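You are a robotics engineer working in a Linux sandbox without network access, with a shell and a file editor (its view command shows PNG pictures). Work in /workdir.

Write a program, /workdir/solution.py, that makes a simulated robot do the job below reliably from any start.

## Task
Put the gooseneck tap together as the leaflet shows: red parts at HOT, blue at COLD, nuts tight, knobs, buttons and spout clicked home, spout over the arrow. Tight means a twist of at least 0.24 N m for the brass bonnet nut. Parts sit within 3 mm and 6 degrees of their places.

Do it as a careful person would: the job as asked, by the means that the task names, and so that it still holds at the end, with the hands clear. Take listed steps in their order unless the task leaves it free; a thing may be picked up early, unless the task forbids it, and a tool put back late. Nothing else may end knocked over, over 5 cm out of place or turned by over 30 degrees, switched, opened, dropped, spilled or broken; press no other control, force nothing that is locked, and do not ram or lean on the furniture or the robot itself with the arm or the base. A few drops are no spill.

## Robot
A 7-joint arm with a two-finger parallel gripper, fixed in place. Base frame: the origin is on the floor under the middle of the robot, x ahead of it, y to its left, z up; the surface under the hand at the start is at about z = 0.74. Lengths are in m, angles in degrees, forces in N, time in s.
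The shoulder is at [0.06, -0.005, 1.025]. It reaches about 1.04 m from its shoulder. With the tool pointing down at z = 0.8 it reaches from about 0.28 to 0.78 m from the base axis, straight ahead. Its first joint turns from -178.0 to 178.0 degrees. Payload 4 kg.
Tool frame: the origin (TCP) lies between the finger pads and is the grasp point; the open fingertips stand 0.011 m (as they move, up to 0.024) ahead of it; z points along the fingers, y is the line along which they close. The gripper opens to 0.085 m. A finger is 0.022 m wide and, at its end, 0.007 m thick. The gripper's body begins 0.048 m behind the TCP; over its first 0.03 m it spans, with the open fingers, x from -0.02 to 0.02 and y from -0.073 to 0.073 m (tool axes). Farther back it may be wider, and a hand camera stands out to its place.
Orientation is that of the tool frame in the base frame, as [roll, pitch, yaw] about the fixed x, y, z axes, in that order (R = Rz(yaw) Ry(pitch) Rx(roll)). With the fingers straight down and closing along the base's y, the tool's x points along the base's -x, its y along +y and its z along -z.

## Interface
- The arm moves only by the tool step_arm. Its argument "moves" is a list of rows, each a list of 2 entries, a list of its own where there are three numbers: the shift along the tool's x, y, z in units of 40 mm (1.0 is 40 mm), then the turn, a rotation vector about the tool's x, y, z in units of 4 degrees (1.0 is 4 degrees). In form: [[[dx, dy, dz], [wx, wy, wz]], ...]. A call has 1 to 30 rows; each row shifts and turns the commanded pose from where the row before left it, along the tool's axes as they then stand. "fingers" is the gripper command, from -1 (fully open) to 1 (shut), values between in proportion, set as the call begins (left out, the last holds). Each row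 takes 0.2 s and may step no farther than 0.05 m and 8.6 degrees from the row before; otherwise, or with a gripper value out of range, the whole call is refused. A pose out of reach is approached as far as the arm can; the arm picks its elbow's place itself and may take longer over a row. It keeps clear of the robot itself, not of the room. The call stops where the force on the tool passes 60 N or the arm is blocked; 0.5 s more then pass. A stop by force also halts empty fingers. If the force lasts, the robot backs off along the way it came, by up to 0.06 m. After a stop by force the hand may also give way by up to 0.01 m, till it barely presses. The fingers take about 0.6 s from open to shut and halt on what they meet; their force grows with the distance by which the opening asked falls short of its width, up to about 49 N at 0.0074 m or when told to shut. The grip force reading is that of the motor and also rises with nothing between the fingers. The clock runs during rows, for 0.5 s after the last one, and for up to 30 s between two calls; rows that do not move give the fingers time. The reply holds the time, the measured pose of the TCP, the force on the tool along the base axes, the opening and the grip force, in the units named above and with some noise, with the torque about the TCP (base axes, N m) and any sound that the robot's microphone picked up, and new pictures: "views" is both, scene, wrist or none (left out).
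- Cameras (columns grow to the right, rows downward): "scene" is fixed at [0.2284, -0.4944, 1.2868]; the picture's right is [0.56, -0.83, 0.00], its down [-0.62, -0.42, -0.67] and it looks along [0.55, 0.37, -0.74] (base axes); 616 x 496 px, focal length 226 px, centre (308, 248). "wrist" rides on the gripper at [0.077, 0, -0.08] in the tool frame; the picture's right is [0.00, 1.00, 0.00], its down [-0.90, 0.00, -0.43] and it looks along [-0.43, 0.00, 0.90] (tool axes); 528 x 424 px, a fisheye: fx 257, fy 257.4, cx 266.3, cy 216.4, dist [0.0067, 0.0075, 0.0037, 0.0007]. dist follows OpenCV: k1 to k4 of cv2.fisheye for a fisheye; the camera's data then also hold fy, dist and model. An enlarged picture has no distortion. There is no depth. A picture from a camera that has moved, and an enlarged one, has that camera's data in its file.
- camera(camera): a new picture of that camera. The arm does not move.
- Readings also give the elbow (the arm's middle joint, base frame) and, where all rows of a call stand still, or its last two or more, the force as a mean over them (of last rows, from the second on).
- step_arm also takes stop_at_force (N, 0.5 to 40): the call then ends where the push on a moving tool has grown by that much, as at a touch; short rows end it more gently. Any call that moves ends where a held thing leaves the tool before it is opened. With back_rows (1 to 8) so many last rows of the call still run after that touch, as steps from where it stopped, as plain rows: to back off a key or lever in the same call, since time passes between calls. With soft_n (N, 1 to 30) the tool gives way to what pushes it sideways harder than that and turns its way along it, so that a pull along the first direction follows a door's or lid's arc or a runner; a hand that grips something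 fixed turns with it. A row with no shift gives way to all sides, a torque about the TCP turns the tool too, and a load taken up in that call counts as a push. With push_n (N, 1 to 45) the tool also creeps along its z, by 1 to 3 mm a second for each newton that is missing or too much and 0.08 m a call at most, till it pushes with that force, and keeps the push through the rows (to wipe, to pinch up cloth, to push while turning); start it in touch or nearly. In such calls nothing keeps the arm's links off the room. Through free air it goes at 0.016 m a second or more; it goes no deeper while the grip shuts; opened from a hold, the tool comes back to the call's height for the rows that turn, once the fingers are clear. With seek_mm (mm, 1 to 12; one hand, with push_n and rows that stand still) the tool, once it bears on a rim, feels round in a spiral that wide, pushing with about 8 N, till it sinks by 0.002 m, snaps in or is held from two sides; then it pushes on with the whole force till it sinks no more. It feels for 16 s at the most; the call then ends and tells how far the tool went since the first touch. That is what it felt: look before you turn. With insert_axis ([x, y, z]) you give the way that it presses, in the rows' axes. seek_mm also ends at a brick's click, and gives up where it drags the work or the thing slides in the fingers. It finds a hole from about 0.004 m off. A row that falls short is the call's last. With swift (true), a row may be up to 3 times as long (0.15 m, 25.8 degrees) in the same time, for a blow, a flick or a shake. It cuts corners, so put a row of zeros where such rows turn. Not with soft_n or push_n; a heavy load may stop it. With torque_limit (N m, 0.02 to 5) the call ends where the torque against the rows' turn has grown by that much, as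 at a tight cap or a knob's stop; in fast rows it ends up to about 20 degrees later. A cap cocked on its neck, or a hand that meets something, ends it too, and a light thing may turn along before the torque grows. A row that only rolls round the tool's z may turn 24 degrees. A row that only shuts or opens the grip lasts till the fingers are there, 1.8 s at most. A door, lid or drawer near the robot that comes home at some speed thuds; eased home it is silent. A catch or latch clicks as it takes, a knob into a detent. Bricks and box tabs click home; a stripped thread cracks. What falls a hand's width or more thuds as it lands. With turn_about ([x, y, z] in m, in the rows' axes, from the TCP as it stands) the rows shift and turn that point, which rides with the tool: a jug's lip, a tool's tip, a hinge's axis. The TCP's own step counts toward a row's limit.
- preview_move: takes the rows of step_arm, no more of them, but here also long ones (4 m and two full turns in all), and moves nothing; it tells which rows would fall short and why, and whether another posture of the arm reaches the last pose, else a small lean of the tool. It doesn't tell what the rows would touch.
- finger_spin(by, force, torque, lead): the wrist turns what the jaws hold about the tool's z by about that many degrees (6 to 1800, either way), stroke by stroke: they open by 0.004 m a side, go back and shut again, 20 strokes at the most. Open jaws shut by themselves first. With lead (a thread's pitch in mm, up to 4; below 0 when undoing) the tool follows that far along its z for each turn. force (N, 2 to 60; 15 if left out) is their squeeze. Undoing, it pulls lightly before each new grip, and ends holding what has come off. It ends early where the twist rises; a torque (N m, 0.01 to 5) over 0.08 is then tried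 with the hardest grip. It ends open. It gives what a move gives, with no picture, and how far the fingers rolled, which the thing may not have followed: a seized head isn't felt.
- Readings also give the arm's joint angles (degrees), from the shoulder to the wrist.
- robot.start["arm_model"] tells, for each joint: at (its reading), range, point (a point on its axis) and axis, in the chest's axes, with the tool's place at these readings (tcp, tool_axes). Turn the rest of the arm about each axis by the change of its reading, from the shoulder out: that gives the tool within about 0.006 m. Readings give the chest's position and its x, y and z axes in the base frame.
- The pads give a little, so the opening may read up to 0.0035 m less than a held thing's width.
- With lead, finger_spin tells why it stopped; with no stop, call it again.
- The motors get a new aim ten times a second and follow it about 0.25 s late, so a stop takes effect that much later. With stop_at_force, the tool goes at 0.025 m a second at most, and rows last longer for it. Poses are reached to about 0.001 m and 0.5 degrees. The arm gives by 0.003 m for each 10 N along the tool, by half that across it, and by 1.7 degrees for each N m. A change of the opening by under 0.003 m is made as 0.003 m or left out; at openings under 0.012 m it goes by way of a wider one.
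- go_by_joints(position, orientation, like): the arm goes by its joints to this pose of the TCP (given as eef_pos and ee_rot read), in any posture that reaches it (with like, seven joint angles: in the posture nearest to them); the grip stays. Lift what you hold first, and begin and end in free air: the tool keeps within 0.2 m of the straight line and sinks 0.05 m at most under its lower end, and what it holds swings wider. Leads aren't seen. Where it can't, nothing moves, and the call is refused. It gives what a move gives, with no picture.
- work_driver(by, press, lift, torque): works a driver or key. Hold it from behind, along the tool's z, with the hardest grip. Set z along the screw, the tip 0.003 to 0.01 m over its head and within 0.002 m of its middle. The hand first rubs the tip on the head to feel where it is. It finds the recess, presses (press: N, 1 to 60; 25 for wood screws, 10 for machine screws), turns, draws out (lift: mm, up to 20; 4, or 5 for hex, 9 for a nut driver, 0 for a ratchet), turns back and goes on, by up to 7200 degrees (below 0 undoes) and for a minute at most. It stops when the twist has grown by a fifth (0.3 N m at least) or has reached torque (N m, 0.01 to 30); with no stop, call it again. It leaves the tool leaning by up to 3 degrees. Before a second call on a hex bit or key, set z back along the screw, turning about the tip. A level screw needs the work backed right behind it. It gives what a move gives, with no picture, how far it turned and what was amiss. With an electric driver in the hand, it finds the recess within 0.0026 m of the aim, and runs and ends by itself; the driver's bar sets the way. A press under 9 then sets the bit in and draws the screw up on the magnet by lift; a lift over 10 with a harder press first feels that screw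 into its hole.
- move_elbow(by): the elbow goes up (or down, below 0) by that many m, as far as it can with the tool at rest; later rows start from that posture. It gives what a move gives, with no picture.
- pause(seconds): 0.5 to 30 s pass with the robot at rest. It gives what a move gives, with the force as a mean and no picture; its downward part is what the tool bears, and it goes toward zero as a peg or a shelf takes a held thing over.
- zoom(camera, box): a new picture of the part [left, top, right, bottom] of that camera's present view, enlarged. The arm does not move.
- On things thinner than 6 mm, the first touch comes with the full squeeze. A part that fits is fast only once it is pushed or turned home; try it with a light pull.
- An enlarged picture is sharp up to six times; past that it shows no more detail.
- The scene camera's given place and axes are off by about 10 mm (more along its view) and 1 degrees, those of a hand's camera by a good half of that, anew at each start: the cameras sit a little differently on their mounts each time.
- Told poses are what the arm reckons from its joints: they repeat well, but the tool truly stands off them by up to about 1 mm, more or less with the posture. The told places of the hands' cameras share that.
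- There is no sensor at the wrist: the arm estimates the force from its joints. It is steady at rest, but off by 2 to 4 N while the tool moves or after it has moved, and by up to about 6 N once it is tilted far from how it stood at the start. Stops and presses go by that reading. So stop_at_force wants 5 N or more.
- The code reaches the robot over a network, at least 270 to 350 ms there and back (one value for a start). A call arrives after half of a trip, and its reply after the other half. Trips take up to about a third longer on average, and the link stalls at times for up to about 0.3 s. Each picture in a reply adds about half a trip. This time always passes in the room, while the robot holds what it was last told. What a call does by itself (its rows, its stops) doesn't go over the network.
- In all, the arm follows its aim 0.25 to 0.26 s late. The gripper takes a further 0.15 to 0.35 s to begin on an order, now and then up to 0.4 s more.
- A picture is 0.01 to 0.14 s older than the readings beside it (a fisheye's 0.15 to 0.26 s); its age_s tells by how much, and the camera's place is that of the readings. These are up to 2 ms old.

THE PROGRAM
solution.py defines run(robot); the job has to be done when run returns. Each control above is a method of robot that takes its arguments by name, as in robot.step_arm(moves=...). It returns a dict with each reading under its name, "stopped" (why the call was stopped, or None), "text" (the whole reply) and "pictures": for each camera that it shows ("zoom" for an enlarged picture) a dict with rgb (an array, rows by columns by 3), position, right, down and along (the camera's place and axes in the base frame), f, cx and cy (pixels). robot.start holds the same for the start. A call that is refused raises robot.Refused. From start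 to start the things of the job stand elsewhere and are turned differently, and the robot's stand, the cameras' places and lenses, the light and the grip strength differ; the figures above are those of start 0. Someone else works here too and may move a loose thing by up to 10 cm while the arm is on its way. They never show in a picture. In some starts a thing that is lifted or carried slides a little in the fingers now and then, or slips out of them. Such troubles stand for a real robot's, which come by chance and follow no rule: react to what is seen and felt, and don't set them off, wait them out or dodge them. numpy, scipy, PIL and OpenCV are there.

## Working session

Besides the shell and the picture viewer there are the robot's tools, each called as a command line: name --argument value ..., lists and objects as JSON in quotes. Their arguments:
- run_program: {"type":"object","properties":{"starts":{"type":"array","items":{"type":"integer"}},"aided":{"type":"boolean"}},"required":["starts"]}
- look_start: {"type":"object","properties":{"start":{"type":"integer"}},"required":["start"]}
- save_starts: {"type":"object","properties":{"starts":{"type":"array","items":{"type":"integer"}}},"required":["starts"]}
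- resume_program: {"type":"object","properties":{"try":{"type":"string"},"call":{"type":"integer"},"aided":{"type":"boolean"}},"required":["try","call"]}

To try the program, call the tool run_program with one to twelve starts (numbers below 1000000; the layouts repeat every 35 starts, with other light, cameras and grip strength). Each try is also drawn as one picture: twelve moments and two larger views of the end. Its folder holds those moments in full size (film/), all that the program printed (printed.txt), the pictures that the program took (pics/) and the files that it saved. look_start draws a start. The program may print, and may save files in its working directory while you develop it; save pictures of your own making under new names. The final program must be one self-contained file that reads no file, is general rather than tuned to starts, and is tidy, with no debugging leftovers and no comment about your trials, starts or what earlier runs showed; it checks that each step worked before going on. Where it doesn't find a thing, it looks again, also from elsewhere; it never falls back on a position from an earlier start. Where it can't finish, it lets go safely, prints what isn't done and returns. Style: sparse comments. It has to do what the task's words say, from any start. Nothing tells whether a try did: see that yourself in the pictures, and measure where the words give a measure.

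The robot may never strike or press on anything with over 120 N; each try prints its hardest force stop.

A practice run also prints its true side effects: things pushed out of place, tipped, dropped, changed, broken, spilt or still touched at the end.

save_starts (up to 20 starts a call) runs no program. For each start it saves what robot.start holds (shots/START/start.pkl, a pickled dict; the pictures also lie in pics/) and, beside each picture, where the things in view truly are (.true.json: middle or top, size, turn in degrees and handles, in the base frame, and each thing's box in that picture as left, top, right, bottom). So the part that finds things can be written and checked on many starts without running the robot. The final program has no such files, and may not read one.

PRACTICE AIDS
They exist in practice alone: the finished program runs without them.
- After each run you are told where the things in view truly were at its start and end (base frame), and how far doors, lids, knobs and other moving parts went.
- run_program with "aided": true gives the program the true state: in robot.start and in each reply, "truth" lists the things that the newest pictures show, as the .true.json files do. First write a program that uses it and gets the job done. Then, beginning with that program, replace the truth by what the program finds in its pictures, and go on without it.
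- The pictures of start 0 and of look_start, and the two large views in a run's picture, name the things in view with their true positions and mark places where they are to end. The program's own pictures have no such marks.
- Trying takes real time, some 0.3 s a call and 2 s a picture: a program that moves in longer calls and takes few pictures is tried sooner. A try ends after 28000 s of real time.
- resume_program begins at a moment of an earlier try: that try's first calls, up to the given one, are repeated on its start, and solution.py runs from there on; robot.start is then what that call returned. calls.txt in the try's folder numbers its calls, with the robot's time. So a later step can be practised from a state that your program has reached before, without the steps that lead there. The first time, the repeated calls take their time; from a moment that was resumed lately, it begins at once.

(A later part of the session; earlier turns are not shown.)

```bash
cd /workdir && cut -c1-210 runs/019_start0/trace.txt | sed 's/stopped in row/row/; s/the force on the tool changed by as much as.*\] \[/F [/'
```

```text
[18] calibrated [ 2.5901  0.4572 -1.3475  0.6086  0.0497 -0.078 ] [ 0.6097 -0.2498  0.7893] -179.6 rms 0.152
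[18] labels [0.548 -0.648]
[18] rack 0.946 [0.694  0.036  0.7593] 0
[18] stand 0.755 [ 0.718  -0.544   0.7693] 107.0
[18] leaflet 0.964 [ 0.87   -0.236   0.7393] -175.0
[21] spout 0.757 [ 0.7218 -0.55    0.7415] -179.2 1.0
[22] identify blue [ 0.5095 -0.0172] blue button 0.907 [ 0.5088 -0.0161  0.7393] 0
[23] identify red [0.5454 0.0515] red button 0.895 [0.5448 0.0536 0.7393] 0
[24] identify other [ 0.7492 -0.244 ] collar 0.694 [ 0.7385 -0.2428  0.7393] 0
[25] identify tan [0.6092 0.0808] nut 0.905 [0.6092 0.0831 0.7393] 0
[26] identify red [0.479  0.1194] red cartridge 0.902 [0.4725 0.1045 0.7393] 0
[27] identify other [ 0.5935 -0.4844] knob 0.751 [ 0.5911 -0.484   0.7393] 0
[28] identify tan [0.5682 0.1767] nut 0.88 [0.5677 0.1801 0.7393] 0
[29] identify other [ 0.4362 -0.6117] knob 0.748 [ 0.4347 -0.6102  0.7393] 0
[30] identify blue [0.819  0.0795] blue cartridge 0.817 [0.8131 0.0745 0.7393] 0
[30] joints [-46.6 -1.8 -20.3 103.6 -2.0 53.1 3.3]
[30] pick red cartridge [0.4725 0.1045 0.7393] cost 0.00165 [-5.  0.  0.]
[33] revisit red cartridge 0.875 [0.7403 1.7508 0.    ]
[36] revisit red cartridge 0.847 [ 0.562  -0.0436  0.    ]
[38] gripped 8.9 [-2.2 39.6 -24.3 108.8 26.1 37.0 -28.3]
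[39] held red cartridge 0.672 [-0.2317  0.0713 -0.545 ] [-0.2532 -0.1359 -0.0007]
[40] insert red cartridge cost 4.3 [-15.   0.  -0.]
[42] held red cartridge 0.754 [ 0.1997 -0.0586 -0.293 ] [ 0.0156 -0.199   0.0002]
[42] target 0.844 [0.1962 0.5757 0.    ] [-25.4 40.4 -19.3 84.2 14.5 57.9 -26.8]
[44]    stopped: row 17: F [0 0.5 2.2]
[44] inserted True 0.538 [ 0.8822 -0.0998  0.5383]
[47] confirm red cartridge 0.866 [ 1.1562 -0.0125  0.    ] [0.     0.     0.0001]
[48] confirm red cartridge 0.864 [1.1418 0.0014 0.    ] [0.     0.     0.0001]
[48] joints [-24.4 43.2 -18.0 71.4 13.4 67.1 -23.7]
[48] pick blue cartridge [0.8131 0.0745 0.7393] cost 0.834 [  4.   0. -10.]
[51] revisit blue cartridge 0.88 [2.3522 0.5475 0.    ]
[54] revisit blue cartridge 0.838 [0.2831 0.006  0.    ]
[55] gripped 8.9 [-0.1 72.0 -23.5 31.9 23.2 68.5 -2.3]
[56] held blue cartridge 0.69 [-0.4553 -0.0182  0.0832] [-0.2237 -0.0287 -0.0401]
[57] insert blue cartridge cost 4.9 [ 23.   0. -10.]
[60] held blue cartridge 0.77 [-0.2772 -0.0237  0.3703] [0.0535 0.1118 0.0095]
[60] target 0.885 [-0.8726  0.4828  0.    ] [-50.4 46.1 -26.0 75.5 17.9 53.4 13.9]
[62]    stopped: row 17: F [0.7 -1.3 2.5]
[62] inserted True -0.281 [ 0.3281 -0.2544 -0.2777]
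[65] confirm blue cartridge 0.905 [-0.2953 -0.3236  0.    ] [ 0.  0. -0.]
[66] confirm blue cartridge 0.9 [-0.278  -0.3539  0.    ] [0. 0. 0.]
[66] joints [-46.8 48.0 -24.9 64.7 16.5 61.5 14.5]
[66] pick nut [0.5677 0.1801 0.7393] cost 5.51e-08 [-0.  0.  0.]
[69] revisit nut 0.947 [1.7349 1.4114 0.    ]
[72] revisit nut 0.873 [-0.3806 -0.2443  0.    ]
[73] gripped 35.9 [5.8 52.3 -24.2 85.3 26.0 47.9 -19.5]
[74] held nut 0.838 [-0.5285 -0.0046  0.8662] [0.0392 0.0606 0.    ]
[75]    stopped: row 4: the held thing left the tool; the commanded pose is now the measured one [0.569 0.182 0.816] [-0.1 -1.1 0.2]
[75] PROBLEM the part slipped out of the fingers
[77] joints [4.9 47.9 -26.0 83.7 23.7 53.8 -17.3]
[77] pick nut [0.6092 0.0831 0.7393] cost 5.43e-05 [1. 0. 0.]
[81] identify tan [0.5736 0.1908] nut 0.855 [0.568  0.1948 0.7393] 0
[82] revisit nut 0.938 [0.8611 0.4678 0.    ]
[85] revisit nut 0.866 [-0.2613  0.2104  0.    ]
[86] gripped 35.2 [-3.0 53.2 -21.1 81.6 22.4 49.2 -15.1]
[87] held nut 0.847 [-0.5583  0.2933  0.6958] [-0.1373 -0.2035 -0.0005]
[88] insert nut cost 0.286 [-5.  0. -0.]
[91] held nut 0.84 [ 0.078   0.0091 -0.104 ] [-0.0664 -0.0739 -0.0004]
[91] target 0.821 [0.8176 0.6133 0.    ] [-26.0 39.8 -19.0 83.7 14.0 58.8 -15.5]
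[93]    stopped: row 24: F [-0.1 0.3 -0.1]
[93] inserted True -0.795 [-0.1743 -0.1535 -0.7963]
[96] confirm nut 0.796 [0.1657 0.6199 0.    ] [ 0.  0. -0.]
[99] spin [ 0.9262  0.1317 -2.6095] [fingers rolled: 920.0] [8.7 53.6 46.9 77.0 -38.8 66.3 -168.1]
[100]    stopped: the twist at the wrist rose to the torque asked for [0.61 -0.148 0.83] [1.8 -0.6 1.7]
[100] spin [ 0.8262  0.5317 -3.2095] [fingers rolled: 501.0 stopped: the twist at the wrist rose to the torque asked for] [2.2 49.8 32.5 77.0 -27.0 61.2 -107.9]
[102] confirm nut 0.843 [0.9858 0.6668 0.    ] [0. 0. 0.]
[102] joints [2.6 45.7 34.2 73.0 -24.7 68.8 -109.7]
[102] pick nut [0.568  0.1948 0.7393] cost 0.00015 [-1.  0.  0.]
[105] revisit nut 0.938 [0.1913 0.2544 0.    ]
[108] revisit nut 0.877 [0.2426 0.1347 0.    ]
[109] gripped 34.8 [17.3 50.1 -6.3 84.7 6.9 45.5 -6.2]
[110] held nut 0.861 [-0.5818  0.2391  0.8818] [-0.0769 -0.0006  0.0004]
[111] insert nut cost 0.275 [ 3. -0. -0.]
[114] held nut 0.857 [ 0.0434 -0.0111 -0.0789] [-0.0491 -0.1099 -0.0001]
[114] target 0.862 [-0.2311 -0.0027  0.    ] [-30.2 48.3 5.4 63.1 -4.2 68.4 5.7]
[116]    stopped: row 25: F [0.9 -1.0 2.4]
[116] inserted True -1.0 [-1.1372  0.8008 -1.0043]
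[119] confirm nut 0.818 [-1.1381  0.2924  0.    ] [0. 0. 0.]
[122] spin [-0.3113  0.2273 -2.0095] [fingers rolled: 900.0] [-18.1 61.9 40.0 51.7 -35.0 76.6 -160.8]
[123]    stopped: the twist at the wrist rose to the torque asked for [0.61 -0.351 0.831] [0.8 -0.1 0]
[123] spin [-0.2113  0.4273 -2.9095] [fingers rolled: 502.0 stopped: the twist at the wrist rose to the torque asked for] [-22.0 60.2 28.3 51.1 -24.5 74.2 -108.4]
[125] confirm nut 0.866 [-0.1686  0.4851  0.    ] [0. 0. 0.]
[125] joints [-22.6 57.1 29.0 46.1 -23.5 81.8 -109.7]
[125] pick knob [ 0.4347 -0.6102  0.7393] cost 0.000217 [-2.  0.  0.]
[128] revisit knob 0.795 [-2.0019  3.5919  0.    ]
[131] revisit knob 0.781 [0.0833 0.1641 0.    ]
[133] gripped 45.9 [-56.1 74.0 12.3 27.7 -12.1 79.1 1.8]
[134] held knob 0.779 [-0.7969  0.4655  1.208 ] [-0.1812  0.2156  0.002 ]
[135] insert knob cost 0.0369 [5. 0. 0.]
[138] held knob 0.678 [-0.0366 -0.0016  0.0085] [-0.0561 -0.1074  0.0001]
[138] target 0.762 [0.1293 0.9382 0.    ] [-14.9 37.8 1.5 84.3 -1.3 58.0 7.4]
[140] inserted False -1.5 [-0.3129 -0.3002 -1.5133]
[143] confirm knob 0.753 [0.3997 0.6144 0.    ] [ 0.      0.     -0.0015]
[146] touch [-0.  0. -6.]
[149]     heard: snap
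[149] pressed 1 [-0.1738 -0.3683 -2.1408] deep 12.0 [-7.3  2.9 25.5]
[152] confirm knob 0.755 [-0.0965  0.2662  0.    ] [ 0.      0.     -0.0002]
[152] joints [-14.1 41.1 2.1 70.6 -1.4 68.3 6.1]
[152] pick knob [ 0.5911 -0.484   0.7393] cost 1.9 [-68.  -0. -10.]
[155] revisit knob 0.774 [-1.0827  2.4057  0.    ]
[158] revisit knob 0.773 [0.0084 0.0274 0.    ]
[160] gripped 45.9 [-30.7 70.9 26.8 37.9 -16.5 70.6 -65.3]
[161] held knob 0.731 [-0.7192  1.1336  0.9711] [-0.2843  0.0406 -0.0516]
[162] insert knob cost 0.847 [  3.   0. -10.]
[165] held knob 0.65 [ 0.0717 -0.0441  0.0121] [-0.0906  0.2076 -0.0159]
[165] target 0.844 [-0.783   0.7019  0.    ] [-31.0 41.2 4.4 77.9 -5.3 51.0 7.4]
[167] inserted False -1.8 [-0.2309 -0.2141 -1.7877]
[170] confirm knob 0.699 [-0.8243  0.3302  0.    ] [ 0.      0.     -0.0002]
[173] touch [ 0.  0. -6.]
[178]     heard: snap
[178] pressed 1 [ 0.0887  0.2273 -2.1408] deep 20.0 [-8.7  7.  30. ]
[181] confirm knob 0.705 [-1.1509  0.455   0.    ] [0.     0.     0.0003]
[181] joints [-30.6 54.1 5.9 44.1 -4.7 81.8 4.8]
[181] pick red button [0.5448 0.0536 0.7393] cost 0.000672 [3. 0. 0.]
[184] revisit red button 0.921 [1.3299 1.3277 0.    ]
[187] revisit red button 0.931 [-0.0826  0.2425  0.    ]
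[188] gripped 23.7 [4.4 44.2 -3.3 97.4 4.1 38.3 0]
[189] held red button 0.882 [-0.6258 -0.1132  1.0529] [-0.0218 -0.0785  0.0003]
[190] insert red button cost 0.0345 [ 5. -0. -0.]
[193] held red button 0.82 [-0.1585 -0.0181  0.1507] [ 0.0184 -0.343   0.0002]
[193] target 0.745 [-0.0941  0.5697  0.    ] [-15.0 37.0 1.2 83.8 -0.8 58.9 6.7]
[195]    stopped: row 9: F [-0.4 0.7 2.8]
[195] inserted True -1.4 [-0.3113  0.1653 -1.413 ]
[198] confirm red button 0.935 [0.257  0.5267 0.    ] [0. 0. 0.]
[201]    stopped: row 7: F [-1.8 -0.5 3.0]
[201] touch [ 0.4262 -0.3683 -0.7601]
[205]     heard: snap
[205] pressed 1 [ 0.3262 -0.4683 -2.1601] deep 16.0 [-7.3  2.7 23.2]
[208] confirm red button 0.911 [0.8379 0.2879 0.    ] [0. 0. 0.]
[208] joints [-14.3 40.4 1.7 70.2 -1.1 69.1 5.8]
[208] pick blue button [ 0.5088 -0.0161  0.7393] cost 0.00014 [1. 0. 0.]
[211] revisit blue button 0.882 [0.7546 1.2294 0.    ]
[214] revisit blue button 0.886 [-0.1357 -0.0225  0.    ]
[215] gripped 24.1 [-2.8 41.0 -1.1 105.7 1.4 33.2 0.8]
[216] held blue button 0.855 [-0.6601  0.3681  1.174 ] [ 0.0186 -0.0681  0.0002]
[217] insert blue button cost 0.0176 [ 3. -0. -0.]
[220] held blue button 0.753 [-0.0974 -0.0468  0.0907] [ 0.0012 -0.3517  0.    ]
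[220] target 0.678 [-1.0775  0.5471  0.    ] [-29.3 48.0 7.4 62.2 -5.5 70.1 6.5]
[222] inserted False -1.5 [ 0.177  -0.2504 -1.4675]
[225] confirm blue button 0.907 [-0.2766 -0.0826  0.    ] [0. 0. 0.]
[228]    stopped: row 7: F [1.2 0.5 2.4]
[228] touch [ 0.7887  0.1273 -0.6601]
[233]     heard: snap
[233] pressed 1 [ 0.4887  0.3273 -2.1601] deep 20.0 [-6.8  4.  23.6]
[236] confirm blue button 0.898 [-0.826  -0.0244  0.    ] [ 0.  0. -0.]
[236] joints [-30.2 53.8 7.4 43.3 -6.1 83.0 5.2]
[236] pick collar [ 0.7385 -0.2428  0.7393] cost 0.417 [-1.  0. -5.]
[239] revisit collar 0.793 [-0.8668 -0.0984  0.    ]
[242] revisit collar 0.846 [-0.1169  0.5442  0.    ]
[243] gripped 49.2 [-18.2 69.1 5.6 39.6 -5.7 66.3 2.1]
[244] held collar 0.808 [-0.9778  0.6597  1.4309] [-0.2003  0.1091 -0.017 ]
[245] PROBLEM there is no room to fit the collar
[245] PROBLEM there is no room to fit the collar
[245] PROBLEM there is no room to fit the collar
[245] PROBLEM there is no room to fit the collar
[245] cpu 23.9
```

```bash
cd /workdir && tail -n 22 runs/019_start2/trace.txt | cut -c1-250; echo; tail -n 12 runs/019_start19/trace.txt | cut -c1-250
```

```text
[132]    stopped: stopped in row 7: the force on the tool changed by as much as was asked; the commanded pos [0.611 0.0523 0.875] [1.8 -0.7 0.1]
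[132] touch [ 0.4169  0.1011 -0.9926]
[138]     heard: snap
[138] pressed 1 [ 0.4169  1.7011 -2.0926] deep 24.0 [-9.2  0.6 37.5]
[139]    stopped: stopped in row 5: the held thing left the tool; the commanded pose is now the measured one [0.611 0.0527 0.874] [1.7 1.2 -0.2]
[139] PROBLEM the part slipped out of the fingers
[144]    stopped: stopped in row 8: the force on the tool changed by as much as was asked; the commanded pos [0.611 0.0521 0.874] [0.2 -2.0 1.7]
[144] touch [ 0.1169 -0.0989 -1.8926]
[152] pressed 0 [ 0.9169  0.2011 -3.0926] deep 32.0 [-15.7  -2.7  49.3]
[153]    stopped: stopped in row 7: the held thing left the tool; the commanded pose is now the measured one [0.611 0.0527 0.874] [0 -0.6 -2.5]
[153] PROBLEM the part slipped out of the fingers
[158]    stopped: stopped in row 8: the force on the tool changed by as much as was asked; the commanded pos [0.611 0.052 0.874] [-0.5 0.9 0.4]
[158] touch [ 0.5169 -0.1989 -2.0926]
[166] pressed 0 [ 0.6169 -0.2989 -2.1926] deep 32.0 [-17.2  -1.1  49.9]
[167]    stopped: stopped in row 7: the held thing left the tool; the commanded pose is now the measured one [0.611 0.0518 0.874] [0.9 -2.1 -1.4]
[167] PROBLEM the part slipped out of the fingers
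[172]    stopped: stopped in row 7: the force on the tool changed by as much as was asked; the commanded pos [0.611 0.0517 0.874] [0.9 1.1 1.4]
[172] touch [ 0.5169 -0.4989 -1.9926]
[180] pressed 0 [ 0.5169 -0.4989 -2.0926] deep 32.0 [-15.2  -3.4  51. ]
[181]    stopped: stopped in row 7: the held thing left the tool; the commanded pose is now the measured one [0.611 0.0518 0.874] [1.4 1.4 0.6]
[181] PROBLEM the part slipped out of the fingers
[183] cpu 17.5

[43] held red cartridge 0.713 [ 0.3053  0.3052 -0.7443] [ 0.3058 -0.0139  0.0012]
[44] insert red cartridge cost 4.3 [20. -0. -0.]
[45]    stopped: stopped in row 5: the held thing left the tool; the commanded pose is now the measured one [0.476 0.474 0.862] [-1.2 0.2 -0.1]
[45] PROBLEM the part slipped out of the fingers
[48] identify red [0.3969 0.5306] red cartridge 0.616 [0.4127 0.5228 0.7477] 81.5
[48] joints [39.0 55.0 -23.8 57.1 20.3 71.3 3.2]
[48] PROBLEM the red cartridge has fallen over
[48] joints [39.0 55.0 -23.8 57.1 20.3 71.3 3.2]
[48] PROBLEM the red cartridge has fallen over
[48] joints [39.0 55.0 -23.8 57.1 20.3 71.3 3.2]
[48] PROBLEM the red cartridge has fallen over
[48] cpu 14.6
```

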